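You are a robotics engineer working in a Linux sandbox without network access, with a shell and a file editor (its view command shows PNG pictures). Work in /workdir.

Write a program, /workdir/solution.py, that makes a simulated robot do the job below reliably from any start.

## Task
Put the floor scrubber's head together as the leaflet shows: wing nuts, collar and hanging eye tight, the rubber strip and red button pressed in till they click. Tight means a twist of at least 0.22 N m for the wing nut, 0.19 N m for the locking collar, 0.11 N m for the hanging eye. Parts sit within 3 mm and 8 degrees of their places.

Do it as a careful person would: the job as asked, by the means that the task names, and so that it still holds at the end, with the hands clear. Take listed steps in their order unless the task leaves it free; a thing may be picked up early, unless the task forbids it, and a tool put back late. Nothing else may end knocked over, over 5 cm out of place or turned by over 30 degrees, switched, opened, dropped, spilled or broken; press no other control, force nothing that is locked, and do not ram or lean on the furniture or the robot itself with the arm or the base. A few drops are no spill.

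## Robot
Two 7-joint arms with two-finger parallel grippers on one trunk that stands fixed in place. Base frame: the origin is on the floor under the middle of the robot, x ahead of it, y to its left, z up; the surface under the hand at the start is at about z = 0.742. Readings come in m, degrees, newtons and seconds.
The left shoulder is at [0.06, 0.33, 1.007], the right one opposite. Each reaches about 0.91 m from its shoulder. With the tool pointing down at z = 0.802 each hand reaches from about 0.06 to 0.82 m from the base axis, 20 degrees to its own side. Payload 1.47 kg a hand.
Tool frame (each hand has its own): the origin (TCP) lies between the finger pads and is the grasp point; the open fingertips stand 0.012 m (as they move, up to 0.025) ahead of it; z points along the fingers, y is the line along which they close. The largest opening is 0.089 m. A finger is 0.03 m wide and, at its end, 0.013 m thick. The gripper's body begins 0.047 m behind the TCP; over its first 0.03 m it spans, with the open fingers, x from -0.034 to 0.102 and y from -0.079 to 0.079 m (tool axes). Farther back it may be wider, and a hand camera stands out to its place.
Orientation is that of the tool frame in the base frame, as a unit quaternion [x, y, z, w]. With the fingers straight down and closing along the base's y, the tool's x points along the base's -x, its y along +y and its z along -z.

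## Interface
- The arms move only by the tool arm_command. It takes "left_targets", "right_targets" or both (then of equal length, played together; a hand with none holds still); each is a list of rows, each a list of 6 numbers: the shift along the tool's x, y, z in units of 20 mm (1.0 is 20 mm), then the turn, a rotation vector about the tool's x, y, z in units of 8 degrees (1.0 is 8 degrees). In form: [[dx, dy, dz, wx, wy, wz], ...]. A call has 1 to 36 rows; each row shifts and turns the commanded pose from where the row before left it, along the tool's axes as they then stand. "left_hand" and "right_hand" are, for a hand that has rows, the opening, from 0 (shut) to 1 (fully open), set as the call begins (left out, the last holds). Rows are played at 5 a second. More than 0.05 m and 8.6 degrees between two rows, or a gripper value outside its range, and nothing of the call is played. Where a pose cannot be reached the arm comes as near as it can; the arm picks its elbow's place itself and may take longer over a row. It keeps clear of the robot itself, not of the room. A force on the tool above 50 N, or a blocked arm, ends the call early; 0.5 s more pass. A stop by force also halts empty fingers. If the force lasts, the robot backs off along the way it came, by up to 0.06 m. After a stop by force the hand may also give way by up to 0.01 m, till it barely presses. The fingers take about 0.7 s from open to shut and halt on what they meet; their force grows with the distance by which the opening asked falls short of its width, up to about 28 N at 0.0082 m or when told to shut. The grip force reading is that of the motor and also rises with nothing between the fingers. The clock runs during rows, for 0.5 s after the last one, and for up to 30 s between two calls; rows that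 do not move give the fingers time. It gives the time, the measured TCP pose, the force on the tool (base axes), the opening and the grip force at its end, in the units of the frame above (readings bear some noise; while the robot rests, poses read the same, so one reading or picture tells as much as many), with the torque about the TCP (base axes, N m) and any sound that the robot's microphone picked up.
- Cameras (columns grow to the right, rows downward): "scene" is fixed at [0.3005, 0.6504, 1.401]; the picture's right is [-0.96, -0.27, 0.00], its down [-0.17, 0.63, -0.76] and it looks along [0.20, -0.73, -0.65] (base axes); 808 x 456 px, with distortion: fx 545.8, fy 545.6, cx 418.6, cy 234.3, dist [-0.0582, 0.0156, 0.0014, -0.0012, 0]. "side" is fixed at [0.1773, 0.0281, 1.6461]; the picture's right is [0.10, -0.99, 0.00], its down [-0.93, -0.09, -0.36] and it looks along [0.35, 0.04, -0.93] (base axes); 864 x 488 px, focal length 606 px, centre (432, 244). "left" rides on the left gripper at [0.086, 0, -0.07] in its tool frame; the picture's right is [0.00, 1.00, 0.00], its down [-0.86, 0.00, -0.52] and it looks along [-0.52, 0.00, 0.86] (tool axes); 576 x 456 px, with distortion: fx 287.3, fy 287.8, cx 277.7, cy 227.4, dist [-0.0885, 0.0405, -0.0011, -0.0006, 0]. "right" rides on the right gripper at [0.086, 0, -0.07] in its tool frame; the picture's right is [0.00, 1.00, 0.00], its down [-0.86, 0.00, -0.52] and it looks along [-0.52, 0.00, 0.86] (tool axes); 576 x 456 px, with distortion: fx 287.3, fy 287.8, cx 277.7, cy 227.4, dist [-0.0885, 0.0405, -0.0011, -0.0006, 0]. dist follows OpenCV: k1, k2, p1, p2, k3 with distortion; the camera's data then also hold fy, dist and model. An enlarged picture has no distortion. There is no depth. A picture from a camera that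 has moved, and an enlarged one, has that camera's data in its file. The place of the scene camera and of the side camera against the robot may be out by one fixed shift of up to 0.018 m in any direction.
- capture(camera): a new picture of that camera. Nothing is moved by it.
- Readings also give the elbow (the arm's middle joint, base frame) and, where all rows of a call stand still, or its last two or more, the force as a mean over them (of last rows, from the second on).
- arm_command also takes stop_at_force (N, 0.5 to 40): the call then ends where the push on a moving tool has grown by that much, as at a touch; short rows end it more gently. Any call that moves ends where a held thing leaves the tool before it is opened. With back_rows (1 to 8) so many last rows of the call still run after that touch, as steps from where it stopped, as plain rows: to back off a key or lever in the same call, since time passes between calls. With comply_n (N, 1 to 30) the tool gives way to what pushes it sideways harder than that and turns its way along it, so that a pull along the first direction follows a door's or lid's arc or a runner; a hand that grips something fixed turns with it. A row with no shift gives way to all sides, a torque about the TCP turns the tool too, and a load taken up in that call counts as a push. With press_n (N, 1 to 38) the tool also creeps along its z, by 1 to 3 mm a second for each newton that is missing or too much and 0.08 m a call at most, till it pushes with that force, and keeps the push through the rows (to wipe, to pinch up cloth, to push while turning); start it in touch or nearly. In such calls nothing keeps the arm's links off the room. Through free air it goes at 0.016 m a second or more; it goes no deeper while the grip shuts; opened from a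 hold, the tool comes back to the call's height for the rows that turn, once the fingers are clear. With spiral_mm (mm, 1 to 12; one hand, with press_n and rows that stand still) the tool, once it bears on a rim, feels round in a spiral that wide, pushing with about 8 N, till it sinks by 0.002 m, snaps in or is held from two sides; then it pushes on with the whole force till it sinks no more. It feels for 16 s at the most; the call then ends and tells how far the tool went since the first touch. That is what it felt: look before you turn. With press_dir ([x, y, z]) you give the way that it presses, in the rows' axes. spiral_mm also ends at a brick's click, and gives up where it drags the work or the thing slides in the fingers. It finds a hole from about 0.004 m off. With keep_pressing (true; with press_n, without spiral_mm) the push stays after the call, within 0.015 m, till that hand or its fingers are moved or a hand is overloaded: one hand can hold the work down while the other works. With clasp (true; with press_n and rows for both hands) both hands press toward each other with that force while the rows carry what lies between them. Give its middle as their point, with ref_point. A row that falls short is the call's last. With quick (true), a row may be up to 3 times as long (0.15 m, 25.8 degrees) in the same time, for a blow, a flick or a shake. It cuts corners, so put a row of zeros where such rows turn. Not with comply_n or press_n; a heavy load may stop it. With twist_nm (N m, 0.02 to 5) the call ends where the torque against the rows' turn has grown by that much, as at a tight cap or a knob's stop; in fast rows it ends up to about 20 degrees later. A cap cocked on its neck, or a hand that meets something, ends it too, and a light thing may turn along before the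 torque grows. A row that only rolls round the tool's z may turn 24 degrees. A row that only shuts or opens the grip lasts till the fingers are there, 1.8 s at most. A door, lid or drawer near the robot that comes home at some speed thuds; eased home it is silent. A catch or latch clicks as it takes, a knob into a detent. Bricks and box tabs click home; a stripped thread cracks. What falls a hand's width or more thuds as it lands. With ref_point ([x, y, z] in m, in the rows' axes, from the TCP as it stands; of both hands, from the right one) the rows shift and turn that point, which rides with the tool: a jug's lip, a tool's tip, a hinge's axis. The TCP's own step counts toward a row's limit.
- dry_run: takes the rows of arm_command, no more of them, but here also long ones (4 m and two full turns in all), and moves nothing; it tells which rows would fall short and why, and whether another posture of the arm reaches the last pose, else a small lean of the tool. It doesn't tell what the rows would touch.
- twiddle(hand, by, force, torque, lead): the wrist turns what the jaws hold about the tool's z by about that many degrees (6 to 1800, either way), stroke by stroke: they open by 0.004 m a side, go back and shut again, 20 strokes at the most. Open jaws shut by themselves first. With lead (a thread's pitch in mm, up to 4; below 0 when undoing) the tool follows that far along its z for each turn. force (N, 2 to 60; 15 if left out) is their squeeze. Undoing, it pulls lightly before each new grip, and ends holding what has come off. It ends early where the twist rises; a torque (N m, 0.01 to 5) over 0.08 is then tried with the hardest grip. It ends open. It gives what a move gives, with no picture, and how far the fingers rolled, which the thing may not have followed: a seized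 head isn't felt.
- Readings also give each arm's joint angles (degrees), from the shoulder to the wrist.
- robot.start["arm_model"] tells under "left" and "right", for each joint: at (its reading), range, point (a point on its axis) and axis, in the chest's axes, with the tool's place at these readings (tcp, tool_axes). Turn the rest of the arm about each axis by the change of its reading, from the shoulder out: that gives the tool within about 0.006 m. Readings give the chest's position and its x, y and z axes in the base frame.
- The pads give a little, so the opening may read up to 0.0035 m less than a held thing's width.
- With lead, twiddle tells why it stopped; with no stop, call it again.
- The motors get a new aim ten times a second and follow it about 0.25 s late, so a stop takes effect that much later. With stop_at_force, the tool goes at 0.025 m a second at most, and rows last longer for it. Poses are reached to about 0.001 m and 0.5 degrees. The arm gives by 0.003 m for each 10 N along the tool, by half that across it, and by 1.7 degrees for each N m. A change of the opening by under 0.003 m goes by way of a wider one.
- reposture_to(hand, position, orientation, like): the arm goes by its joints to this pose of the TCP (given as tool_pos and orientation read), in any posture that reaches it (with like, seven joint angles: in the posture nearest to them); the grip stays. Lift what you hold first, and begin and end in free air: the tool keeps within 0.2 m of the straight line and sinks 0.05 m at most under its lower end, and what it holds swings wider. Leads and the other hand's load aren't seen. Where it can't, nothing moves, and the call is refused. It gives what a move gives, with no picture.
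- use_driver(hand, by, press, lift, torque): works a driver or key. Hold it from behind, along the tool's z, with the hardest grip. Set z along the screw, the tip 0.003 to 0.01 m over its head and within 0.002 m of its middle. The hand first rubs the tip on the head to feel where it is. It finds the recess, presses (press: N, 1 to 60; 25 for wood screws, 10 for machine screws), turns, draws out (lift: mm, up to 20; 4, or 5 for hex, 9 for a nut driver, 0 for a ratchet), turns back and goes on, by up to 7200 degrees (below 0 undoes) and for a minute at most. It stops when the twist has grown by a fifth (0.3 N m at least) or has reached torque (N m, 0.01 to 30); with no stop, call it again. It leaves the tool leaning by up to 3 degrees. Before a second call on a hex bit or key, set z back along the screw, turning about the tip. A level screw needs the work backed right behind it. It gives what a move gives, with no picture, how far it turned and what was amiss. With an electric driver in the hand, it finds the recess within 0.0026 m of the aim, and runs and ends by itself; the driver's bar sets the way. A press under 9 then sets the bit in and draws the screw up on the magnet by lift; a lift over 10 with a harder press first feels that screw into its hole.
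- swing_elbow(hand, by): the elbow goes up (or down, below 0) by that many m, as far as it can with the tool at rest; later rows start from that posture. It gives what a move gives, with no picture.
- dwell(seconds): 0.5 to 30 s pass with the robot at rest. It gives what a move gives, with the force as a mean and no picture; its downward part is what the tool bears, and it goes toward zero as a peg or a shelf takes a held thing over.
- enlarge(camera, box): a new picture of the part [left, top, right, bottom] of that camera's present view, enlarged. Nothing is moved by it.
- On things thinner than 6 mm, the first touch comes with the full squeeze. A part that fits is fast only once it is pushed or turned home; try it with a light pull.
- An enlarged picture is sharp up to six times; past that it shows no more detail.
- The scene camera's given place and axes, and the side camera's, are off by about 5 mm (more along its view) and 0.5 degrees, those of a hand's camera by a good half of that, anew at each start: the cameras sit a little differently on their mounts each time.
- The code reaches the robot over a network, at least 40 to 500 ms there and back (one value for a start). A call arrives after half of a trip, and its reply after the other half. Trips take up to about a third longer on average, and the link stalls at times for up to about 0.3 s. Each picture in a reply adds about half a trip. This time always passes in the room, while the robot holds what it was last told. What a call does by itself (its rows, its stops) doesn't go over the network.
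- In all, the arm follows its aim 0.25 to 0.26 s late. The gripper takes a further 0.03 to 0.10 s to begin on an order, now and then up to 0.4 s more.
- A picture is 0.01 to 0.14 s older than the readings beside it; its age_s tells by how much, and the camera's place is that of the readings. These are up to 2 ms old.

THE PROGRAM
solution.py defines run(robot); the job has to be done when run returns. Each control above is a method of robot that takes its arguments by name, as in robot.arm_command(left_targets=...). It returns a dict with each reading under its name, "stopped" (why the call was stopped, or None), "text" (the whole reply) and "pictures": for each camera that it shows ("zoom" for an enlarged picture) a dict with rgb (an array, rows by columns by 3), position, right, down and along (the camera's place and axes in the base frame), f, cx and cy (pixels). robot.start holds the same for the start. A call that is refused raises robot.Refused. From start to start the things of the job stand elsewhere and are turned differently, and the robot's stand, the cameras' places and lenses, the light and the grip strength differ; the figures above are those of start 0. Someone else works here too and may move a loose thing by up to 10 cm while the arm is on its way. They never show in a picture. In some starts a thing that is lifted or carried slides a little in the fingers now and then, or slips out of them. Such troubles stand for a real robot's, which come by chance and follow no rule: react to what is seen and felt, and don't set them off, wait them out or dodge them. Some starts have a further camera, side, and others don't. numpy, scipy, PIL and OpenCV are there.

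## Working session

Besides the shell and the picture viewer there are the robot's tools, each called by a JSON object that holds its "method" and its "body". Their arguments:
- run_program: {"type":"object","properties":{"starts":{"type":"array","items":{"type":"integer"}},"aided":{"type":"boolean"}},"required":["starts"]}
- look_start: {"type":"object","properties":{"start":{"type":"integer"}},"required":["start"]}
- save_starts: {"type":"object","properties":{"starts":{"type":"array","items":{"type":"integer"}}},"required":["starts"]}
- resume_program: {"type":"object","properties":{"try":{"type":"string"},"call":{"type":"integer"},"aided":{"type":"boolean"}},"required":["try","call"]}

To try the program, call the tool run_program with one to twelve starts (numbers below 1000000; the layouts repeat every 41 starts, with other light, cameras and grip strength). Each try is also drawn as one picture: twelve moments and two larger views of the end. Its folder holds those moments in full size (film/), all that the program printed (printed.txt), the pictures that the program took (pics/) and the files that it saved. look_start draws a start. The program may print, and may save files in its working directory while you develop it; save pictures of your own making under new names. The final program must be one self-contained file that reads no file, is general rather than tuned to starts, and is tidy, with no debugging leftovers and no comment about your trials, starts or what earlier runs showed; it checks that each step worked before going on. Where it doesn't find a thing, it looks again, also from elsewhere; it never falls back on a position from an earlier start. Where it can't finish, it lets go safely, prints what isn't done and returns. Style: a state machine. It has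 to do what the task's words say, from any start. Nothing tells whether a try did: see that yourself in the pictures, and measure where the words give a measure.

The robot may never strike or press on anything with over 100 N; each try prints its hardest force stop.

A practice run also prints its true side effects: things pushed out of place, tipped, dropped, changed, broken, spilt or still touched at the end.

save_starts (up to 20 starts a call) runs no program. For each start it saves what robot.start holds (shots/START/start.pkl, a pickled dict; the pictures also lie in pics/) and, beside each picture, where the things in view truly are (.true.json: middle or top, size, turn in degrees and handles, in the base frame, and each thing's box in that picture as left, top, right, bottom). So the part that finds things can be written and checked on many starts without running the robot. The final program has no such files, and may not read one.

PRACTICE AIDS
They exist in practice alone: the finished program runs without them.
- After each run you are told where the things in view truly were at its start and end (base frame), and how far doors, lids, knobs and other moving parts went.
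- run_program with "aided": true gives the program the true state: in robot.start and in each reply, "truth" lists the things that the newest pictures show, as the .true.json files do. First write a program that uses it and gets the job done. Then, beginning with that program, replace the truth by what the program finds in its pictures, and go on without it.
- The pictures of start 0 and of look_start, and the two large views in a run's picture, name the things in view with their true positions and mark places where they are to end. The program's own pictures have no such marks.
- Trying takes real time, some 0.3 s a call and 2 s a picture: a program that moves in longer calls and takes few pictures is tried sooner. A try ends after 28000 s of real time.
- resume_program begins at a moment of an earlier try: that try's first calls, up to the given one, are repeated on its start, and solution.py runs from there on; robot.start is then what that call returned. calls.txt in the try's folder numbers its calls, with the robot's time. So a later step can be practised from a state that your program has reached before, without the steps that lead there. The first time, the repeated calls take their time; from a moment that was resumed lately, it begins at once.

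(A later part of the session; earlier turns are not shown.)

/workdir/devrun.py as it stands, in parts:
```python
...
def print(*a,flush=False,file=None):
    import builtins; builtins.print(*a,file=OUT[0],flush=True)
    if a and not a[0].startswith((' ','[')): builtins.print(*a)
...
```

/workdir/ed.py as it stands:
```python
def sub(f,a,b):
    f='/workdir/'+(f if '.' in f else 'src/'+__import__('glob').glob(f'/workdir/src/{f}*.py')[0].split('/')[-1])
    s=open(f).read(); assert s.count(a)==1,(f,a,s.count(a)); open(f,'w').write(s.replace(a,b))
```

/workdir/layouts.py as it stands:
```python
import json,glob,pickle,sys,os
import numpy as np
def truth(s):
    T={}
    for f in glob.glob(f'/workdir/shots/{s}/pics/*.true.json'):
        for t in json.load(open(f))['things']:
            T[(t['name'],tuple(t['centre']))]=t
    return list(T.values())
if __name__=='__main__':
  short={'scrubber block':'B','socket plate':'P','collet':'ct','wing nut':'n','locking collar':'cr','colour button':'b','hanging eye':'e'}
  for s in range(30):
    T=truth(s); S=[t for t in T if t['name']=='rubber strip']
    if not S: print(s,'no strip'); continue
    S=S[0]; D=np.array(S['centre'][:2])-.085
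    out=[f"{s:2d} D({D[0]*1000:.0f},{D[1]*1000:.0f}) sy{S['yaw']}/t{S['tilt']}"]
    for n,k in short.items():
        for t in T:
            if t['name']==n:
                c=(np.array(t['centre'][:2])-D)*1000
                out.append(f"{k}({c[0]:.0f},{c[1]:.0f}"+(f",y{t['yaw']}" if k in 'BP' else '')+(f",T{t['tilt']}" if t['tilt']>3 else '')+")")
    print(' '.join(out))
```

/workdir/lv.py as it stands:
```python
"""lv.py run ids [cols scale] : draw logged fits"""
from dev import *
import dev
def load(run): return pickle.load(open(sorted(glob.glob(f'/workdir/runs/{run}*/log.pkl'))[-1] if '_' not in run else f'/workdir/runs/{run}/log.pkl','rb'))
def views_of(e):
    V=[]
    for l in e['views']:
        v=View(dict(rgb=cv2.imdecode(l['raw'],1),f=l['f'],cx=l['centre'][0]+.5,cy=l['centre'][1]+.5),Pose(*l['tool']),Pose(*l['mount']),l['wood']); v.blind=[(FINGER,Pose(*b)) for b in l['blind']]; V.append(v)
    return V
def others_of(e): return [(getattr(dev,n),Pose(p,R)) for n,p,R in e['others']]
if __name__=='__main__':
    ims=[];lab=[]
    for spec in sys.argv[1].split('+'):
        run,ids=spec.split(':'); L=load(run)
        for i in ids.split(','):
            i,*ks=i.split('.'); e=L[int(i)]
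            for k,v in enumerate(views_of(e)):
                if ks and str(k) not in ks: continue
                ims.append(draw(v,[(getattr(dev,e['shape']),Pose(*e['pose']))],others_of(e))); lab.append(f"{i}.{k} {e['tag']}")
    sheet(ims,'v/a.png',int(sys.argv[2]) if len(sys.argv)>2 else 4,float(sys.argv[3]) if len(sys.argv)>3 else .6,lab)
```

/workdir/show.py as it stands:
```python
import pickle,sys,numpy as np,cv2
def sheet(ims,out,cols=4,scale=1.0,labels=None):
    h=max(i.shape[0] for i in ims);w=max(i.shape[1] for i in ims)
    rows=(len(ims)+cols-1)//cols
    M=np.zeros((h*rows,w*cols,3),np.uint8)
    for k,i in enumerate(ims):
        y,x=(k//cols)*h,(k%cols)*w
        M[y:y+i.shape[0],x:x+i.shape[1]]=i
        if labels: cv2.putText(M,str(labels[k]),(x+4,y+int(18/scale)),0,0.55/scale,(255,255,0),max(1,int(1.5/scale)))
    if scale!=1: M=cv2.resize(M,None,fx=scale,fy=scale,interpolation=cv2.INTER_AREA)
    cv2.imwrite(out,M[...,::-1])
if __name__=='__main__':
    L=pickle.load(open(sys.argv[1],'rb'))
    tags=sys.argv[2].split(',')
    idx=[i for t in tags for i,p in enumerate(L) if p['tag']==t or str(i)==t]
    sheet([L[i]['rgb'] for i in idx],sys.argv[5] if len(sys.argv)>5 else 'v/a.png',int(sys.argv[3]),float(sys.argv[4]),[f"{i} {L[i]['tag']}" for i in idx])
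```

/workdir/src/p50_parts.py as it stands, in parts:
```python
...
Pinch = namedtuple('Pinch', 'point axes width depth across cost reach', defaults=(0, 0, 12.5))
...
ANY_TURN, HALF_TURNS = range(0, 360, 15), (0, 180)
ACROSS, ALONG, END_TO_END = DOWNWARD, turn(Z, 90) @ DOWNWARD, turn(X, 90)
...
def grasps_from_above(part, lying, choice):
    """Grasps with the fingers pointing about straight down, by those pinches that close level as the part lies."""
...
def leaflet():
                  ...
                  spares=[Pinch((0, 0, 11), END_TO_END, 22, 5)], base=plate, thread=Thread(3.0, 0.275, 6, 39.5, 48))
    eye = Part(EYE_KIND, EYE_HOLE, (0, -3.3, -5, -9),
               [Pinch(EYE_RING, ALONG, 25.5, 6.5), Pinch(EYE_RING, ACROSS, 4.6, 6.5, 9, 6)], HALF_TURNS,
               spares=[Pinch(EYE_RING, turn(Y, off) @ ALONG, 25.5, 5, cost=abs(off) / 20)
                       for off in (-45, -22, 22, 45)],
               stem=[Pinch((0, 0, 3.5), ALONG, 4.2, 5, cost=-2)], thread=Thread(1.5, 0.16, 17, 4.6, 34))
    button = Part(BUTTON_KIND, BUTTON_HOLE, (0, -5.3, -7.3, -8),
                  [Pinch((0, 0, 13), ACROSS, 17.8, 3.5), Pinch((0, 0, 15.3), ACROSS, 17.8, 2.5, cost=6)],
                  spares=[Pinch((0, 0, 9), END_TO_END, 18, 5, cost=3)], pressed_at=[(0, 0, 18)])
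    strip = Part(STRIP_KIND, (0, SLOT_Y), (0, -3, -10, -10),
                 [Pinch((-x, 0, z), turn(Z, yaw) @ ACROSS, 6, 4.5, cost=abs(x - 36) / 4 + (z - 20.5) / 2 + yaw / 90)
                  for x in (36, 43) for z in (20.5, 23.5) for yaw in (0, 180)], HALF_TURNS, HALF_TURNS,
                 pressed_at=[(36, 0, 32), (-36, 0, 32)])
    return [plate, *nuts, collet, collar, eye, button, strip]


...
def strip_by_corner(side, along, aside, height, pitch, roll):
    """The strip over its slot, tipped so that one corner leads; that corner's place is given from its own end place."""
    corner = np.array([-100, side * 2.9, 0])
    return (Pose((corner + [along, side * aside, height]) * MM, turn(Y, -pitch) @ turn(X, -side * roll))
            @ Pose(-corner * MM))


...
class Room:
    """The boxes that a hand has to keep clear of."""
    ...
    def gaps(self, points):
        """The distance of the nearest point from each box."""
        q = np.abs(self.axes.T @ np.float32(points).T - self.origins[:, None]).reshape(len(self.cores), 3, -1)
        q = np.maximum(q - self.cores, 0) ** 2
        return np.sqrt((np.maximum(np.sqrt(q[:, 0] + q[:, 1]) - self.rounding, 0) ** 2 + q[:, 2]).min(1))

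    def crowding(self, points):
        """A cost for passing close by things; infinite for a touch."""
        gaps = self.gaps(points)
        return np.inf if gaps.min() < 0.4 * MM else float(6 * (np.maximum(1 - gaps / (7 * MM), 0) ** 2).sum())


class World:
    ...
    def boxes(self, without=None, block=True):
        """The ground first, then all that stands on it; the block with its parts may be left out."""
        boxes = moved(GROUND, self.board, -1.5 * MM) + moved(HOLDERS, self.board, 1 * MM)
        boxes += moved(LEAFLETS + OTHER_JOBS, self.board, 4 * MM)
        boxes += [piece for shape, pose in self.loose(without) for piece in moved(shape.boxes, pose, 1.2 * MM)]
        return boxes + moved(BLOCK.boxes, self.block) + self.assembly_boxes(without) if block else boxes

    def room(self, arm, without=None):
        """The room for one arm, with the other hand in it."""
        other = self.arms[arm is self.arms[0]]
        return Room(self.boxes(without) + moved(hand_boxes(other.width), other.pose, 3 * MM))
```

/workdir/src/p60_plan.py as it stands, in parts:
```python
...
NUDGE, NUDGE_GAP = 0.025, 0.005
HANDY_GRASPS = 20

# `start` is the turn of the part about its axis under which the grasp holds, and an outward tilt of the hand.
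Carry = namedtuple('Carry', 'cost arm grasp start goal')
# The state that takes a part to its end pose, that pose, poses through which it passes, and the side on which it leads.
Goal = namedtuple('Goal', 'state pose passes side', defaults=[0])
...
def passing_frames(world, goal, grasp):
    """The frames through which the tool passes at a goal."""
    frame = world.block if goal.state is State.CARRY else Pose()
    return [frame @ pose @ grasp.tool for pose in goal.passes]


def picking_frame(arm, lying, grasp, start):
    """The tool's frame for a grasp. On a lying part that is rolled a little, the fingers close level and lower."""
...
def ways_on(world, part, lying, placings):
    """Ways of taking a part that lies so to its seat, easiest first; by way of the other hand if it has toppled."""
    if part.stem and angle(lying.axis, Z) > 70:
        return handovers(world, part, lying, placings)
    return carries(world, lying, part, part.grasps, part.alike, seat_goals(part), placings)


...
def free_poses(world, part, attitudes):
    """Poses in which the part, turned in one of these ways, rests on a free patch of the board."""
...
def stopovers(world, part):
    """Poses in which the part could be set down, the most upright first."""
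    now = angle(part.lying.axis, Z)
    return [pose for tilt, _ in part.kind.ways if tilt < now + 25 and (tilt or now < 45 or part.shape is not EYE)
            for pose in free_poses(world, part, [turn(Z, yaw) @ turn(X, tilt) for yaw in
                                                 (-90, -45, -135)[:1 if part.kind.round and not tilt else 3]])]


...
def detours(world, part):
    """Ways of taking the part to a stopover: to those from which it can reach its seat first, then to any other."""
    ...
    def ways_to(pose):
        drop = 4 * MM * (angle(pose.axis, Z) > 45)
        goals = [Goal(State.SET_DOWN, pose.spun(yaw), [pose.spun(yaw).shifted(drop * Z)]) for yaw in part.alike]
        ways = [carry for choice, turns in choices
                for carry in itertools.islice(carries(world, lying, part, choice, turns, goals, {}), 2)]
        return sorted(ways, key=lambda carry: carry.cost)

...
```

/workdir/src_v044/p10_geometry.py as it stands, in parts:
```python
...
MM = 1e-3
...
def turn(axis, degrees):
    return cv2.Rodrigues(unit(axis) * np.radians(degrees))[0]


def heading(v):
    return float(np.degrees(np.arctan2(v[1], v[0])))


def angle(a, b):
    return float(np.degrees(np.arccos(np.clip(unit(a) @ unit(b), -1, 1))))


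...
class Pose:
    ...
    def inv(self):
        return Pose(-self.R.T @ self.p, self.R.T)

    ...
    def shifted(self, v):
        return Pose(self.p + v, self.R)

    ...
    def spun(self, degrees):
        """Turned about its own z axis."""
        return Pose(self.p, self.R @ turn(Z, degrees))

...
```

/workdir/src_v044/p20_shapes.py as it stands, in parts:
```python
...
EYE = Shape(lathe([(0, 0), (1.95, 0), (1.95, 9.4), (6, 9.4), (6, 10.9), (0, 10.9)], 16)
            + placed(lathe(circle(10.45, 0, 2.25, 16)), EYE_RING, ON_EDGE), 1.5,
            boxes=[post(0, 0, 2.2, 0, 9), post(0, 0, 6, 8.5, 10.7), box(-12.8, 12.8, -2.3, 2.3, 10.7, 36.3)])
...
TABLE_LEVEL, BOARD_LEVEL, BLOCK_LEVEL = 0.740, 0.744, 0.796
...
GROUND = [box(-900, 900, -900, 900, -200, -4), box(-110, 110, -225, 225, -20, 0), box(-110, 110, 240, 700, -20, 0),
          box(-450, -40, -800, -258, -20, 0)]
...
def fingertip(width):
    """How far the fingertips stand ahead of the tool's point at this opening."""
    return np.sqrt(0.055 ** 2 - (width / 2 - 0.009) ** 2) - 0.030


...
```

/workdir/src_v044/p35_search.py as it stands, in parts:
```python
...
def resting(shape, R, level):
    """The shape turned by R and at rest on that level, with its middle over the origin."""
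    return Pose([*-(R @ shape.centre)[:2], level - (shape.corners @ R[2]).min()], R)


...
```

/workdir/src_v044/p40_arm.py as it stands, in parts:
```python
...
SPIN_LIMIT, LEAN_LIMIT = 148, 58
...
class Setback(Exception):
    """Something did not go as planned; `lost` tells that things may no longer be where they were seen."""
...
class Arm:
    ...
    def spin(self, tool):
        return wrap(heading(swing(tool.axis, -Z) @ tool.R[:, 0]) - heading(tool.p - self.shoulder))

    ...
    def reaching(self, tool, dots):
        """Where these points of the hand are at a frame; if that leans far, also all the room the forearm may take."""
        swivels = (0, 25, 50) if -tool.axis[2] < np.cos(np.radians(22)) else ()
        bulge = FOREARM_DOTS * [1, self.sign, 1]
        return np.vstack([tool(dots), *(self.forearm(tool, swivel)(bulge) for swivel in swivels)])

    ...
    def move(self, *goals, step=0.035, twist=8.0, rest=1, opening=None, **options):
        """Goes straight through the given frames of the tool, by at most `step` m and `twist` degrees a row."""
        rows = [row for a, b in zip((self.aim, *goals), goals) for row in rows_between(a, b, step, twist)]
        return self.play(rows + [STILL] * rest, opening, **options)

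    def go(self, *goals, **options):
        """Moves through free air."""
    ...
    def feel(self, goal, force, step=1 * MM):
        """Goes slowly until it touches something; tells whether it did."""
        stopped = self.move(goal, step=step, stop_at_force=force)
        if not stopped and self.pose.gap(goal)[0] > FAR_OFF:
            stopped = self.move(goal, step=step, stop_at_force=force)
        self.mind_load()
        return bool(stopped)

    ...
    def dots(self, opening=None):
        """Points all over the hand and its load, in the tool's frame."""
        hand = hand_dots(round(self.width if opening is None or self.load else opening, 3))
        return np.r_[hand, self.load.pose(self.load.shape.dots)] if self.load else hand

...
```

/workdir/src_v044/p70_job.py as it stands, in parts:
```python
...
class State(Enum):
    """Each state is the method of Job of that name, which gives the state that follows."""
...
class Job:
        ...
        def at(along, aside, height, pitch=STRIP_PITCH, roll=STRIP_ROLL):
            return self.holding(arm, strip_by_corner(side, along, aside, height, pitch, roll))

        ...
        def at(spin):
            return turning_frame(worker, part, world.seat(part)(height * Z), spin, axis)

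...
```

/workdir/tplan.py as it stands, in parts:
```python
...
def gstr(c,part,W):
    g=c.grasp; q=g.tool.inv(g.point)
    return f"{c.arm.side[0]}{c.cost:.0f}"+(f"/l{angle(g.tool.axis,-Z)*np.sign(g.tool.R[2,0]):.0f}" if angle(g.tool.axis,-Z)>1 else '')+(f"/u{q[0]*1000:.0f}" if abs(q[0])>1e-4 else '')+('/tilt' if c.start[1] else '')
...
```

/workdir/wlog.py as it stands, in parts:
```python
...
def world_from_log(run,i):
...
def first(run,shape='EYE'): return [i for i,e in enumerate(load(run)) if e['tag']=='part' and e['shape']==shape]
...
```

View /workdir/v/a.png

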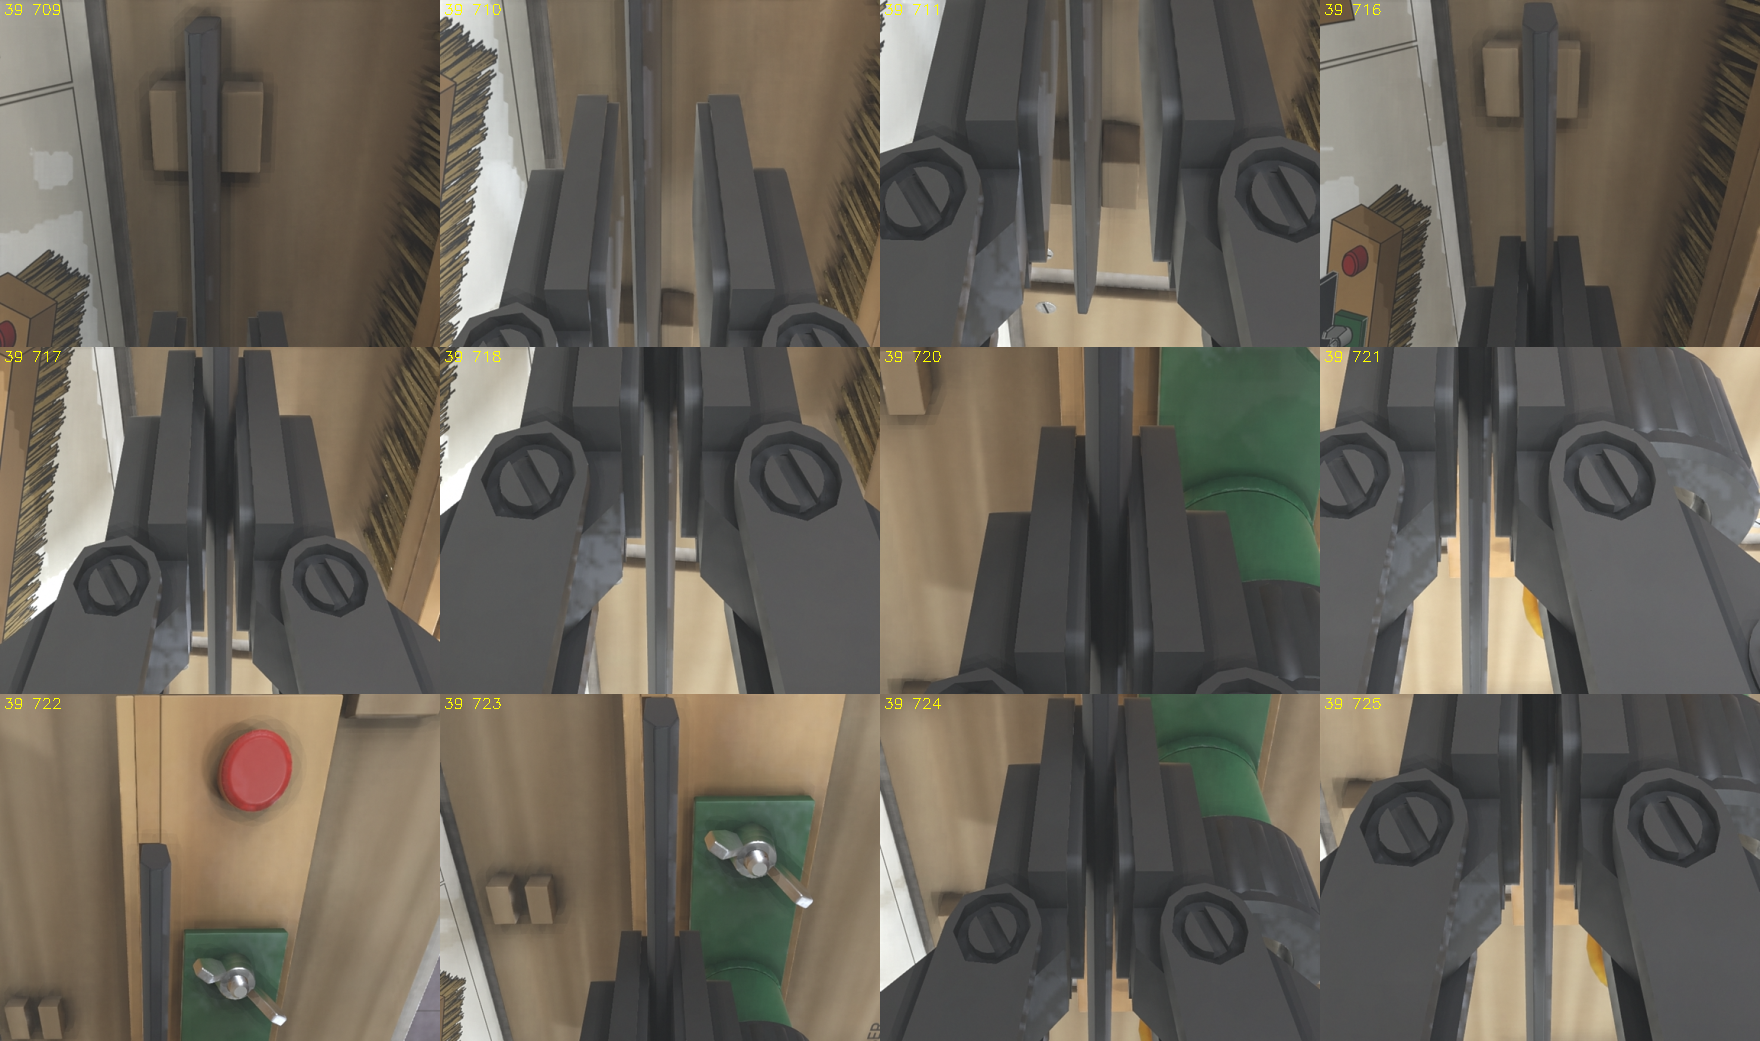

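```bash
cd /workdir && export OMP_NUM_THREADS=1 OPENBLAS_NUM_THREADS=1; python - <<'E'
from ed import sub
sub('p50','''                  spares=[Pinch((0, 0, 9), END_TO_END, 18, 5, cost=3)], pressed_at=[(0, 0, 18)])''','''                  spares=[Pinch((0, 0, 9), END_TO_END, 18, 5, cost=3), Pinch((0, 0, 3.1), ACROSS, 10, 5, cost=2)],
                  pressed_at=[(0, 0, 18)])''')
sub('p60','''    now = angle(part.lying.axis, Z)
    return [pose for tilt, _ in part.kind.ways if tilt < now + 25 and (tilt or now < 45 or part.shape is not EYE)
            for pose in free_poses(world, part, [turn(Z, yaw) @ turn(X, tilt) for yaw in
                                                 (-90, -45, -135)[:1 if part.kind.round and not tilt else 3]])]''','''    now = angle(part.lying.axis, Z)
    yaws = (0, 180, -30, -150, 30, 150) if now > 150 else (-90, -45, -135)
    tilts = [tilt for tilt, _ in part.kind.ways if -105 < tilt - now < 25 and (tilt or now < 45 or not part.stem)]
    return [pose for tilt in tilts for pose in free_poses(
        world, part, [turn(Z, yaw) @ turn(X, tilt) for yaw in yaws[:1 if part.kind.round and tilt % 180 == 0 else 6]])]''')
sub('p60','''        drop = 4 * MM * (angle(pose.axis, Z) > 45)
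        goals = [Goal(State.SET_DOWN, pose.spun(yaw), [pose.spun(yaw).shifted(drop * Z)]) for yaw in part.alike]
''','''        tilt, middle = angle(pose.axis, Z), pose(part.shape.centre) * [1, 1, 0]
        tips = (0, TIP) if angle(lying.axis, Z) > 150 and abs(tilt - 90) < 5 else (0,)
        ends = [resting(part.shape, pose.R @ turn(X, tip), BOARD_LEVEL).shifted(middle).spun(yaw)
                for tip in tips for yaw in part.alike]
        goals = [Goal(State.SET_DOWN, end, [end.shifted(4 * MM * (tilt > 45) * Z)]) for end in ends]
''')
sub('p60','''HANDY_GRASPS = 20
''','''HANDY_GRASPS = 20
# A part that is set down by so many degrees short of lying on its side sinks onto that by itself.
TIP = 18
''')
E
cat > tb.py <<'E'
from wlog import *
from mc import follow
k=int(sys.argv[1])
for run in sys.argv[2:]:
    W,p=world_from_log(run,first(run,{3:'COLLET',4:'COLLAR',6:'BUTTON'}[k])[0])
    for loc,lev in (((-.075,-.08),BOARD_LEVEL),((0.02,-.28),TABLE_LEVEL)):
        p.lying=resting(p.shape,turn(X,180),lev).shifted(W.board((*loc,0))*[1,1,0]); t0=time.time()
        if Room(W.boxes(without=p)[len(GROUND):]).gaps(p.lying(p.shape.corners)).min()<.004: continue
        w=next(ways_on(W,p,p.lying,{}),None); t1=time.time(); w=next(detours(W,p),None)
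        if not w: print('none'); continue
        T=w.goal.pose@w.grasp.tool
        print(run,W.board.p.round(3),loc,gstr(w,p,W),'tilt %.0f hd %.0f'%(angle(w.goal.pose.axis,Z),heading(w.goal.pose.axis)),(W.board.inv(w.goal.pose.p)*1000).round(),'toollean %.0f spin %.0f camz %.2f'%(angle(T.axis,-Z),w.arm.spin(T),T.R[2,0]),'%.0f+%.0fs'%(t1-t0,time.time()-t1),flush=True)
        ax=w.goal.pose
        if abs(angle(ax.axis,Z)-90)<25:
          for tilt in ((90,63.4) if k==6 else (angle(ax.axis,Z),)):
            q=resting(p.shape,turn(Z,heading(ax.axis)+90)@turn(X,tilt),BOARD_LEVEL).shifted(ax(p.shape.centre)*[1,1,0]); w2=next(ways_on(W,p,q,{}),None)
            print('      then',tilt,w2 and gstr(w2,p,W),flush=True)
E
grep -n "def gstr" -A4 tplan.py; for r in runs/042_start*; do echo $r $(grep -c "LOOK red button" $r/dev.txt); done; (timeout 200 python tb.py 6 042_start94 042_start82 > /tmp/a.txt 2>&1 & timeout 200 python tb.py 6 042_start54 042_start109 > /tmp/b.txt 2>&1; wait); cat /tmp/a.txt /tmp/b.txt
```

```text
20:def gstr(c,part,W):
21-    g=c.grasp; q=g.tool.inv(g.point)
22-    return f"{c.arm.side[0]}{c.cost:.0f}"+(f"/l{angle(g.tool.axis,-Z)*np.sign(g.tool.R[2,0]):.0f}" if angle(g.tool.axis,-Z)>1 else '')+(f"/u{q[0]*1000:.0f}" if abs(q[0])>1e-4 else '')+('/tilt' if c.start[1] else '')
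23-def plan_all(W,rng):
24-    out=[]; t0=time.time()
runs/042_start103 0
runs/042_start109 1
runs/042_start140 1
runs/042_start46 3
runs/042_start54 1
runs/042_start64 1
runs/042_start82 1
runs/042_start90 0
runs/042_start91 1
runs/042_start94 1
```

```bash
cd /workdir && export OMP_NUM_THREADS=1 OPENBLAS_NUM_THREADS=1; sed -i 's/        if Room(W.boxes(without=p)\[len(GROUND):\]).gaps(p.lying(p.shape.corners)).min()<.004: continue/        if Room(W.boxes(without=p)[len(GROUND):]).gaps(p.lying(p.shape.corners)).min()<.004: print("skip")/; s/(((-.075,-.08),BOARD_LEVEL),((0.02,-.28),TABLE_LEVEL))/(((-.085,-.08),BOARD_LEVEL),((0.02,-.28),TABLE_LEVEL))/' tb.py; tail -5 tplan.py; python - <<'E'
from wlog import *
print('argv ok')
W,p=world_from_log('042_start94',first('042_start94','BUTTON')[0]); print(W.board.p,p.name)
E
cat /tmp/a.txt; time timeout 100 python tb.py 6 042_start94
```

```text
        W=sorted_world(s)
        if s==9: W.parts[5].lying.p+=[.0,-.002,.009]
        if s==29: W.parts[2].lying.p[2]-=.0005
    else: W=world_of(s,rng)
    print(s,plan_all(W,rng),flush=True)
argv ok
[0.67 0.11 0.74] red button
real	1m40.023s
user	1m23.634s
sys	0m15.761s
```

```bash
cd /workdir && export OMP_NUM_THREADS=1 OPENBLAS_NUM_THREADS=1; cat > tp.py <<'E'
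from wlog import *
import cProfile,pstats
W,p=world_from_log('042_start94',first('042_start94','BUTTON')[0])
p.lying=resting(p.shape,turn(X,180),BOARD_LEVEL).shifted(W.board((-.085,-.08,0))*[1,1,0])
S=stopovers(W,p); print(len(S),len(p.grasps),len(grasps_from_above(p,p.lying,p.pinches)))
pl={}
def f():
  for q in S[:2]+S[18:22]:
    t=time.time(); w=next(ways_on(W,p,q,pl),None); print((W.board.inv(q.p)*1000).round(),'%.0f %.0f'%(angle(q.axis,Z),heading(q.axis)),w and gstr(w,p,W),'%.1f'%(time.time()-t),flush=True)
cProfile.run('f()','/tmp/p'); pstats.Stats('/tmp/p').sort_stats('cumtime').print_stats(14)
E
timeout 90 python tp.py | cut -c1-150; grep -n "def hand_dots" -B22 -A14 src/p20_shapes.py
```

```text
21 315 3912
[-75. -51.   9.] 90 -90 None 17.5
[-75. -69.   9.] 90 90 None 11.8
[-75. -60.  18.] 180 -90 None 1.7
[-75.   0.  18.] 180 -90 None 1.2
[-75.  60.  18.] 180 -90 None 1.2
Tue Dec 22 05:47:52 2026    /tmp/p

         5798815 function calls (5775013 primitive calls) in 33.390 seconds

   Ordered by: cumulative time
   List reduced from 180 to 14 due to restriction <14>

   ncalls  tottime  percall  cumtime  percall filename:lineno(function)
        1    0.000    0.000   33.390   33.390 {built-in method builtins.exec}
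        1    0.000    0.000   33.389   33.389 <string>:1(<module>)
        1    0.000    0.000   33.389   33.389 /workdir/tp.py:7(f)
        5    0.001    0.000   33.374    6.675 {built-in method builtins.next}
        5    0.109    0.022   33.374    6.675 /workdir/src/p60_plan.py:77(carries)
     3054    0.232    0.000   30.987    0.010 /workdir/src/p60_plan.py:71(easiest_start)
     3078    0.247    0.000   25.496    0.008 /workdir/src/p60_plan.py:28(easiest)
107573/83786    0.140    0.000   25.041    0.000 {built-in method builtins.max}
     4578    0.033    0.000   23.156    0.005 /workdir/src/p60_plan.py:37(<genexpr>)
     2289    0.829    0.000   13.117    0.006 /workdir/src/p50_parts.py:151(crowding)
     2289   12.016    0.005   12.195    0.005 /workdir/src/p50_parts.py:145(gaps)
     2289    0.225    0.000   10.006    0.004 /workdir/src/p40_arm.py:113(reaching)
     9156    0.076    0.000    9.313    0.001 /workdir/src/p40_arm.py:117(<genexpr>)
     6867    1.837    0.000    8.990    0.001 /workdir/src/p40_arm.py:98(forearm)


193-
194-def fingertip(width):
195-    """How far the fingertips stand ahead of the tool's point at this opening."""
196-    return np.sqrt(0.055 ** 2 - (width / 2 - 0.009) ** 2) - 0.030
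197-
198-
199-def fingers(width):
200-    """The frames of the two fingers on the tool."""
201-    return [Pose((0, side * width / 2, fingertip(width)), turn(Z, 90 - 90 * side)) for side in (1, -1)]
202-
203-
204-def finger_boxes(width):
205-    """The room that the fingers take up; a knuckle stands out from each, the further back the wider they are open."""
206-    knuckle = moved([box(-5.5, 5.5, 20, 39.5, -47, -35.5)], Pose(-0.21 * width * Z))
207-    return [piece for finger in fingers(width) for piece in moved(FINGER.boxes + knuckle, finger)]
208-
209-
210-def hand_boxes(width):
211-    return PALM + WRIST + finger_boxes(width)
212-
213-
214-@functools.lru_cache(maxsize=32)
215:def hand_dots(*widths):
216-    """Points all over the hand, with the fingers at each of these openings."""
217-    return np.concatenate([HAND_DOTS] + [dotted(finger_boxes(width), 6 * MM) for width in widths])
```

```bash
cd /workdir && for r in runs/*_start5 runs/*_start7 runs/*_start46 runs/*_start48 runs/*_start89; do f=$r/dev.txt; [ -f $f ] || continue; echo "== $r"; awk '/^\[/{on=($0~/red button/)} on' $f | grep -E "^\[.*(PICK|SET_DOWN|NUDGE|MAKE_ROOM|PLAN)|cost|part #" | cut -c1-150; done | tail -70
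```

```text
[1268s real 2893 sim 1276 c610] PLAN red button
[1268s real 2961 sim 1276 c611] PICK red button
      right cost 16.2 w17.8 point in tool [-5.  -0.  22.5] lean 74 picklean 16 spin -16 (0, 0) side None
      part #79 q0.67 [ 535.2  -185.16  752.85] yaw 89.9 tilt 90.0 err[ 0.2  -0.19 -0.15] tt90
[1389s real 3108 sim 1349 c651] PLAN red button
[1389s real 3168 sim 1349 c653] PICK red button
      right cost 17.2 w17.8 point in tool [-5.   0.  22.5] lean 74 picklean 16 spin -16 (0, 0) side None
      part #81 q0.67 [ 535.19 -184.93  752.83] yaw 89.4 tilt 90.0 err[ 0.19 -0.02 -0.17] tt90
[1508s real 3276 sim 1408 c688] PLAN red button
[1508s real 3357 sim 1408 c691] PICK red button
      right cost 10.8 w17.8 point in tool [-5.  -0.  22.5] lean 74 picklean 16 spin -17 (0, 0) side None
      part #83 q0.67 [ 535.16 -185.    752.49] yaw 89.3 tilt 90.0 err[ 0.16 -0.11 -0.51] tt90
[1650s real 3468 sim 1465 c727] PLAN red button
[1650s real 3551 sim 1465 c731] PICK red button
      right cost 12.4 w17.8 point in tool [-5.  -0.  22.5] lean 74 picklean 16 spin -17 (0, 0) side None
      part #85 q0.67 [ 535.36 -185.19  752.76] yaw 89.3 tilt 90.0 err[ 0.36 -0.3  -0.24] tt90
[1794s real 3656 sim 1522 c771] PLAN red button
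[1794s real 3744 sim 1522 c776] PICK red button
      right cost 8.5 w17.8 point in tool [-9.   0.  22.5] lean 90 picklean 0 spin -17 (0, 0) side None
      part #87 q0.66 [ 535.4  -184.98  752.84] yaw 89.3 tilt 90.0 err[ 0.4  -0.09 -0.16] tt90
[1942s real 3836 sim 1580 c813] PLAN red button
[1942s real 3939 sim 1580 c819] PICK red button
      right cost 8.3 w17.8 point in tool [-5.  -0.  22.5] lean 90 picklean 0 spin -17 (0, 0) side None
      part #89 q0.69 [ 535.19 -185.08  752.77] yaw 90.0 tilt 90.0 err[ 0.19 -0.08 -0.23] tt90
[2100s real 4051 sim 1634 c855] PLAN red button
[2183s real 4187 sim 1640 c863] PICK red button
      left cost 30.6 w17.8 point in tool [-12.5   0.   22.5] lean 106 picklean 16 spin 46 (0, 0) side None
[2199s real 4199 sim 1650 c871] SET_DOWN red button
      part #91 q0.63 [502.62 -52.04 753.2 ] yaw -39.9 tilt 90.0 err[-0.16  0.06  0.2 ] tt90
[2229s real 4224 sim 1670 c883] PLAN red button
[2229s real 4329 sim 1670 c890] PICK red button
      left cost 10.2 w17.8 point in tool [-9.   0.  21.5] lean -33 picklean 57 spin 93 (270, 0) side None
[2322s real 4339 sim 1678 c897] SET_DOWN red button
      part #93 q0.61 [508.77   4.42 747.65] yaw -91.6 tilt 63.4 err[-0.28  0.67 -0.32] tt61
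[2341s real 4354 sim 1690 c906] PLAN red button
[2356s real 4377 sim 1695 c914] PICK red button
      right cost 11.9 w17.8 point in tool [-5.   0.  22.5] lean -8 picklean 55 spin -40 (270, 0) side 0
== runs/042_start46
      part #77 q0.00 [ 534.96 -190.39  753.61] yaw 96.7 tilt 108.3 err[-87.56 -53.29  -2.22] tt90
      part #79 q0.66 [ 621.8  -136.87  752.67] yaw 91.9 tilt 90.0 err[-0.21 -0.58 -0.33] tt90
[1260s real 2895 sim 1294 c623] PLAN red button
[1260s real 2997 sim 1294 c624] PICK red button
      right cost 11.9 w17.8 point in tool [-5.   0.  22.5] lean 90 picklean 0 spin -17 (0, 0) side None
[1305s real 3007 sim 1304 c632] SET_DOWN red button
      part #81 q0.64 [508.06 -54.41 747.62] yaw -89.2 tilt 63.4 err[ 0.02 -0.56 -0.35] tt62
[1334s real 3034 sim 1323 c644] PLAN red button
[1334s real 3057 sim 1323 c645] PICK red button
      right cost 9.9 w17.8 point in tool [-9.   0.  22.5] lean -8 picklean 55 spin -32 (270, 0) side 0
== runs/035_start48
      part #72 q0.61 [ 518.28 -118.47  748.51] yaw -178.5 tilt 63.4 err[-0.02 -0.43  0.54] tt61
[1124s real 2476 sim 1406 c565] PLAN red button
[1143s real 2496 sim 1413 c567] PICK red button
      right cost 22.0 w17.8 point in tool [-12.5   0.   22.5] lean -16 picklean 47 spin -109 (285, 0) side 0
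      part #73 q0.69 [ 517.9  -118.34  748.18] yaw -177.6 tilt 61.0 err[-0.26 -0.47  0.54] tt61
[1164s real 2522 sim 1429 c576] PLAN red button
[1164s real 2554 sim 1429 c577] PICK red button
      right cost 18.9 w17.8 point in tool [-9.   0.  22.5] lean -16 picklean 45 spin -115 (270, 0) side 0
      part #74 q0.71 [ 517.75 -118.21  748.01] yaw -178.7 tilt 61.2 err[-0.43 -0.32  0.34] tt61
[1202s real 2580 sim 1449 c587] PLAN red button
[1202s real 2605 sim 1449 c589] PICK red button
      right cost 20.2 w17.8 point in tool [-12.5   0.   22.5] lean -16 picklean 44 spin -108 (285, 0) side 0
      part #102 q0.71 [ 519.24 -118.39  748.39] yaw 97.2 tilt 60.8 err[0.18 0.4  0.78] tt61
[1392s real 2916 sim 1712 c709] PLAN red button
[1392s real 2945 sim 1712 c712] PICK red button
      right cost 19.8 w17.8 point in tool [-12.5   0.   22.5] lean -16 picklean 44 spin -102 (15, 0) side 0
== runs/036_start89
      part #75 q0.71 [ 518.   -118.15  747.52] yaw -177.9 tilt 60.9 err[-0.25 -0.3  -0.1 ] tt61
[1122s real 2132 sim 1057 c575] PLAN red button
[1156s real 2176 sim 1068 c578] PICK red button
      right cost 19.4 w17.8 point in tool [12.5  0.  22.5] lean 16 picklean 44 spin 73 (105, 0) side 0
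```

```bash
cd /workdir && export OMP_NUM_THREADS=1 OPENBLAS_NUM_THREADS=1; python - <<'E'
from ed import sub
sub('p60','''    for k in np.argsort(costs):
        _, label, tools = choices[k]
        if costs[k] >= least[0] - 0.2:
            break
        cost = costs[k] + max(room.crowding(arm.reaching(tool, dots)) for tool in tools)
        least = min(least, (cost, label), key=lambda option: option[0])
''','''    tips = dots[dots[:, 2] > fingertip(grasp.width) - 2 * MM]
    for k in np.argsort(costs):
        _, label, tools = choices[k]
        if costs[k] >= least[0] - 0.2:
            break
        if costs[k] + max(room.crowding(tool(tips)) for tool in tools) < least[0]:
            cost = costs[k] + max(room.crowding(arm.reaching(tool, dots)) for tool in tools)
            least = min(least, (cost, label), key=lambda option: option[0])
''')
sub('p60','''    starts = itertools.product(turns, (0, 4) if turns is HALF_TURNS else (0,))
''','''    steep = [yaw for yaw in turns if points_down(lying.R @ turn(Z, yaw), grasp)]
    starts = itertools.product(steep, (0, 4) if turns is HALF_TURNS else (0,))
''')
sub('p60','''def easiest_start(''','''def points_down(attitude, grasp):
    """A quick test: whether the tool leans about within its limit on a part that is turned so."""
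    return -attitude[2] @ grasp.tool.axis > np.cos(np.radians(LEAN_LIMIT + 8))


def easiest_start(''')
sub('p60','''        if placings.get((arm, grasp), (0,))[0] == np.inf:
            continue
''','''        steep = [goal for goal in goals if points_down(goal.pose.R, grasp)]
        if not steep or placings.get((arm, grasp), (0,))[0] == np.inf:
            continue
''')
sub('p60','''grasp)) for goal in goals]
            placings''','''grasp)) for goal in steep]
            placings''')
sub('p50','''def grasps_from_above(part, lying, choice):
    """Grasps with the fingers pointing about straight down, by those pinches that close level as the part lies."""
    down, pinches = -lying.R[2], {}
    for pinch, yaw, side in itertools.product(choice, part.alike, (1, -1)):''','''def grasps_from_above(part, lying, choice, turns):
    """Grasps with the fingers pointing about straight down, by those pinches that close level as the part lies."""
    down, pinches = -lying.R[2], {}
    for pinch, yaw, side in itertools.product(choice, turns, (1, -1)):''')
sub('p60','grasps_from_above(part, lying, part.stem)','grasps_from_above(part, lying, part.stem, part.alike)')
sub('p60','''    choices = [([grasp for grasp in choice
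                 if any(easiest_start(arm, room, lying, grasp, turns)[1] for arm in world.arms)], turns)
               for choice, turns in ((part.grasps, part.alike), (grasps_from_above(part, lying, part.pinches), [0]))]
''','''    if part.inverted:
        from_above = grasps_from_above(part, lying, part.pinches, [0]), part.alike
    else:
        from_above = grasps_from_above(part, lying, part.pinches, part.alike), [0]
    choices = [([grasp for grasp in choice
                 if any(easiest_start(arm, room, lying, grasp, turns)[1] for arm in world.arms)], turns)
               for choice, turns in ((part.grasps, part.alike), from_above)]
''')
sub('p60','if angle(lying.axis, Z) > 150 and abs(tilt - 90) < 5 else','if part.inverted and abs(tilt - 90) < 5 else')
sub('p60','if next(ways_on(world, part, pose, onward), None):','if part.inverted or next(ways_on(world, part, pose, onward), None):')
sub('p60','30, 150) if now > 150 else','30, 150) if part.inverted else')
sub('p50','''    @property
    def seat(self):''','''    @property
    def inverted(self):
        return angle(self.lying.axis, Z) > 150

    @property
    def seat(self):''')
E
cat > tb.py <<'E'
from wlog import *
def follow(W,p):
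    stop=0
    for _ in range(5):
        t0=time.time(); direct=stop>=3 or not p.sunken
        w=(next(ways_on(W,p,p.lying,{}),None) if direct else None) or next(detours(W,p),None)
        if not w: print('   STUCK'); return
        K=picking_frame(w.arm,p.lying,w.grasp,w.start); T=passing_frames(W,w.goal,w.grasp)[0]; g=w.goal.pose
        print('  ',w.goal.state.name,gstr(w,p,W),'w%.0f'%(w.grasp.width*1000),'pick lean %.0f spin %.0f'%(angle(K.axis,-Z),w.arm.spin(K)),'-> tilt %.0f hd %.0f'%(angle(g.axis,Z),heading(g.axis)),(W.board.inv(g.p)*1000).round(),'lean %.0f spin %.0f camz %.2f'%(angle(T.axis,-Z),w.arm.spin(T),T.R[2,0]),'%.0fs'%(time.time()-t0),flush=True)
        if w.goal.state is not State.SET_DOWN: return
        stop+=1; tilt=angle(g.axis,Z)
        p.lying=resting(p.shape,turn(Z,heading(g.axis)+90)@turn(X,90),BOARD_LEVEL).shifted(g(p.shape.centre)*[1,1,0]) if 105<tilt<111 else g
k=int(sys.argv[1])
for run in sys.argv[2:]:
    W,p=world_from_log(run,first(run,{3:'COLLET',4:'COLLAR',6:'BUTTON'}[k])[0])
    for loc,lev in (((-.085,-.08),BOARD_LEVEL),((0.02,-.28),TABLE_LEVEL)):
        p.lying=resting(p.shape,turn(X,180),lev).shifted(W.board((*loc,0))*[1,1,0]); print(run,p.name,W.board.p,loc,flush=True); follow(W,p)
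E
(timeout 100 python tb.py 6 042_start94 042_start82 > /tmp/a.txt 2>&1 & timeout 100 python tb.py 6 042_start54 042_start109 > /tmp/b.txt 2>&1; wait); cat /tmp/a.txt /tmp/b.txt
```

```text
042_start94 red button [0.67 0.11 0.74] (-0.085, -0.08)
   SET_DOWN l9/l164 w10 pick lean 16 spin -59 -> tilt 108 hd -60 [-79. -53.  14.] lean 56 spin -33 camz 0.83 25s
   SET_DOWN r15/l-74/u-5 w18 pick lean 16 spin 85 -> tilt 63 hd -180 [-67. -60.   4.] lean 11 spin -35 camz -0.18 12s
   CARRY r10/l-8/u-9 w18 pick lean 55 spin -36 -> tilt 0 hd 0 [-555. -111. -744.] lean 8 spin -118 camz -0.14 3s
042_start94 red button [0.67 0.11 0.74] (0.02, -0.28)
   SET_DOWN r13/l164/u-5 w10 pick lean 16 spin 90 -> tilt 108 hd -60 [-79. -53.  14.] lean 57 spin -109 camz 0.80 22s
   SET_DOWN r15/l-74/u-5 w18 pick lean 16 spin 85 -> tilt 63 hd -180 [-67. -60.   4.] lean 11 spin -35 camz -0.18 12s
   CARRY r10/l-8/u-9 w18 pick lean 55 spin -36 -> tilt 0 hd 0 [-555. -111. -744.] lean 8 spin -118 camz -0.14 2s
042_start82 red button [0.57 0.05 0.74] (-0.085, -0.08)
   SET_DOWN l17/l164/u-5 w10 pick lean 16 spin -50 -> tilt 108 hd -90 [-75. -51.  14.] lean 57 spin -67 camz 0.80 13s
042_start54 red button [0.67 0.11 0.74] (-0.085, -0.08)
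   SET_DOWN l13/l164/u-5 w10 pick lean 16 spin -59 -> tilt 108 hd -90 [-75. -51.  14.] lean 57 spin -76 camz 0.80 11s
   SET_DOWN l6/l-74/u-5 w18 pick lean 16 spin 118 -> tilt 63 hd -180 [-67. -60.   4.] lean 11 spin 28 camz -0.18 22s
   CARRY r11/l-8/u-9 w18 pick lean 55 spin -36 -> tilt 0 hd 0 [-556. -110. -744.] lean 8 spin -112 camz -0.14 3s
042_start54 red button [0.67 0.11 0.74] (0.02, -0.28)
   SET_DOWN r13/l164/u-5 w10 pick lean 16 spin 90 -> tilt 108 hd -60 [-79. -53.  14.] lean 57 spin -109 camz 0.80 23s
   SET_DOWN r7/l-74/u-5 w18 pick lean 16 spin 86 -> tilt 63 hd -180 [-67. -60.   4.] lean 11 spin -35 camz -0.18 18s
   CARRY r11/l-8/u-9 w18 pick lean 55 spin -36 -> tilt 0 hd 0 [-556. -110. -744.] lean 8 spin -112 camz -0.14 4s
042_start109 red button [ 0.57 -0.05  0.74] (-0.085, -0.08)
   SET_DOWN l12/l164/u-5 w10 pick lean 16 spin -58 -> tilt 108 hd -90 [-75.  49.  14.] lean 57 spin -67 camz 0.80 11s
```

```bash
cd /workdir && export OMP_NUM_THREADS=1 OPENBLAS_NUM_THREADS=1; cat > tq.py <<'E'
from wlog import *
import dev
W,p=world_from_log(sys.argv[1],first(sys.argv[1],'BUTTON')[0])
p.lying=resting(p.shape,turn(Z,0)@turn(X,90),BOARD_LEVEL).shifted(W.board((-.075,-.06,0))*[1,1,0])
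_w=dev.ways_on
def w(W,p,q,pl):
    t=time.time(); r=next(_w(W,p,q,pl),None); print('  ways_on',(W.board.inv(q.p)*1000).round(),'%.0f %.0f'%(angle(q.axis,Z),heading(q.axis)),r and gstr(r,p,W),'%.1f at %.0f'%(time.time()-t,time.time()-t0),flush=True); return iter([r] if r else [])
dev.ways_on=w; t0=time.time()
w(W,p,p.lying,{})
r=next(detours(W,p),None); print(r and gstr(r,p,W),time.time()-t0)
E
(timeout 70 python tq.py 042_start82 > /tmp/a.txt 2>&1 & timeout 70 python tq.py 042_start109 > /tmp/b.txt 2>&1; wait); cat /tmp/a.txt /tmp/b.txt
```

```text
  ways_on [-75. -51.   9.] 90 -90 None 4.8 at 5
  ways_on [-75. -60.   0.] 0 0 r2 0.1 at 12
  ways_on [-75.  -0.   0.] 0 0 r2 0.0 at 13
  ways_on [-75.  60.   0.] 0 0 r2 0.0 at 14
  ways_on [-67. -60.   4.] 63 -180 r10/l-8/u-9 2.7 at 18
r19/l-74/u-9 21.769959211349487
  ways_on [-75. -51.   9.] 90 -90 None 3.7 at 4
  ways_on [-75.  40.   0.] 0 0 r2 0.1 at 9
  ways_on [-75. 100.   0.] 0 0 r2 0.0 at 9
  ways_on [-75. -20.   0.] 0 0 r2 0.0 at 9
  ways_on [-67.  40.   4.] 63 -180 r9/l-8/u-9 2.6 at 12
r9/l-74/u-9 12.641292095184326
```

```bash
cd /workdir && export OMP_NUM_THREADS=1 OPENBLAS_NUM_THREADS=1; python - <<'E'
from ed import sub
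sub('p50','''# The strip goes in tipped by these angles; its leading corner is that far down when its foot meets the slot's rim.
STRIP_PITCH, STRIP_ROLL, STRIP_TOUCH = 6, 10, -1.0
''','''# The strip goes in tipped by these angles; its leading corner is that far down when its foot meets the slot's rim,
# and that far short of the slot's end.
STRIP_PITCH, STRIP_ROLL, STRIP_TOUCH, STRIP_SHORT = 6, 10, -1.0, 8
''')
sub('p60','strip_by_corner(side, 4, 0, -1,','strip_by_corner(side, STRIP_SHORT, 0, -1,')
sub('p70','''            arm.go(at(4, -1.4, 12), step=0.006)
            if arm.feel(at(4, -1.4, -8), 2):''','''            arm.go(at(STRIP_SHORT, -1.4, 12), step=0.006)
            if arm.feel(at(STRIP_SHORT, -1.4, -8), 2):''')
sub('p70','''            arm.move(at(4, 1.4, STRIP_TOUCH - 0.7), at(4, 0.6, -3.5, roll=0), step=1 * MM, twist=2.5)
            arm.move(at(-1.5, 0.3, -3.5, roll=0), step=2 * MM)
            arm.move(at(-3, 0.2, -3.5, 1.5, 0), at(-4.5, 0.2, -3.5, 0, 0), twist=0.6)
            arm.feel(at(-5, 0.2, -16, 0, 0), 7)
''','''            arm.move(at(STRIP_SHORT, 1.4, STRIP_TOUCH - 0.7), at(STRIP_SHORT, 0.6, -3.5, roll=0), step=MM, twist=2.5)
            arm.move(at(-3, 0.3, -3.5, roll=0), step=2 * MM)
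            arm.move(at(-4.5, 0.2, -3.5, 1.5, 0), at(-6, 0.2, -3.5, 0, 0), twist=0.6)
            arm.feel(at(-6.5, 0.2, -16, 0, 0), 7)
''')
sub('p70','''            if not part.engaged:
                part.lying, part.seated = world.block @ seated, None
            raise Setback('it does not sit in its seat', lost=part.engaged)
''','''            if part.engaged and (part.thread or part.clicked):
                raise Setback('it cannot be made out in its seat', lost=True)
            part.loosen(world.block @ seated)
            raise Setback('it does not sit in its seat')
''')
sub('p70','''            if not part.engaged:
                part.lying, part.seated = world.block @ seated, None
            raise Setback('it is not fully home')
''','''            if not part.engaged:
                part.loosen(world.block @ seated)
            raise Setback('it is not fully home')
''')
sub('p50','''    @property
    def sunken(self):''','''    def loosen(self, pose):
        """Counts the part as loose again, lying at that pose."""
        self.lying, self.seated, self.engaged, self.fast = pose, None, False, False

    @property
    def sunken(self):''')
E
cat > ts.py <<'E'
from wlog import *
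import dev
for run in sorted(glob.glob('runs/042_start*'))+sorted(glob.glob('runs/04[01]_start*')):
    run=run[5:]
    try: W,p=world_from_log(run,first(run,'STRIP')[0])
    except Exception as e: continue
    out=[]
    for sh in (4,8):
        dev.STRIP_SHORT=sh; w=next(ways_on(W,p,p.lying,{}),None); out.append(w and gstr(w,p,W)+' x%.0f z%.0f s%d'%(w.grasp.point[0]*1000,w.grasp.point[2]*1000,w.goal.side))
    print(run,out,flush=True)
E
(timeout 60 python ts.py > /tmp/a.txt 2>&1 & (timeout 30 python tb.py 3 042_start94; timeout 30 python tb.py 4 042_start94) > /tmp/b.txt 2>&1; wait); cat /tmp/a.txt /tmp/b.txt
```

```text
042_start109 ['l8/l8/u-5 x-36 z24 s1', 'r8/u-5 x-36 z24 s-1']
042_start94 collet [0.67 0.11 0.74] (-0.085, -0.08)
   SET_DOWN r10/l0/u-12 w30 pick lean 0 spin -19 -> tilt 180 hd -90 [-75. -20.  21.] lean 0 spin 96 camz -0.00 4s
   SET_DOWN l12/l147/u5 w30 pick lean 33 spin -95 -> tilt 102 hd -60 [-80. -11.  17.] lean 45 spin -37 camz 0.71 21s
042_start94 locking collar [0.67 0.11 0.74] (-0.085, -0.08)
   SET_DOWN l14/l-147 w40 pick lean 33 spin -31 -> tilt 108 hd -90 [-75. -50.  25.] lean 45 spin 97 camz -0.52 13s
   CARRY l18/l57/u9 w40 pick lean 33 spin -61 -> tilt 0 hd 0 [-672. -112. -744.] lean 57 spin -12 camz 0.84 11s
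042_start94 locking collar [0.67 0.11 0.74] (0.02, -0.28)
```

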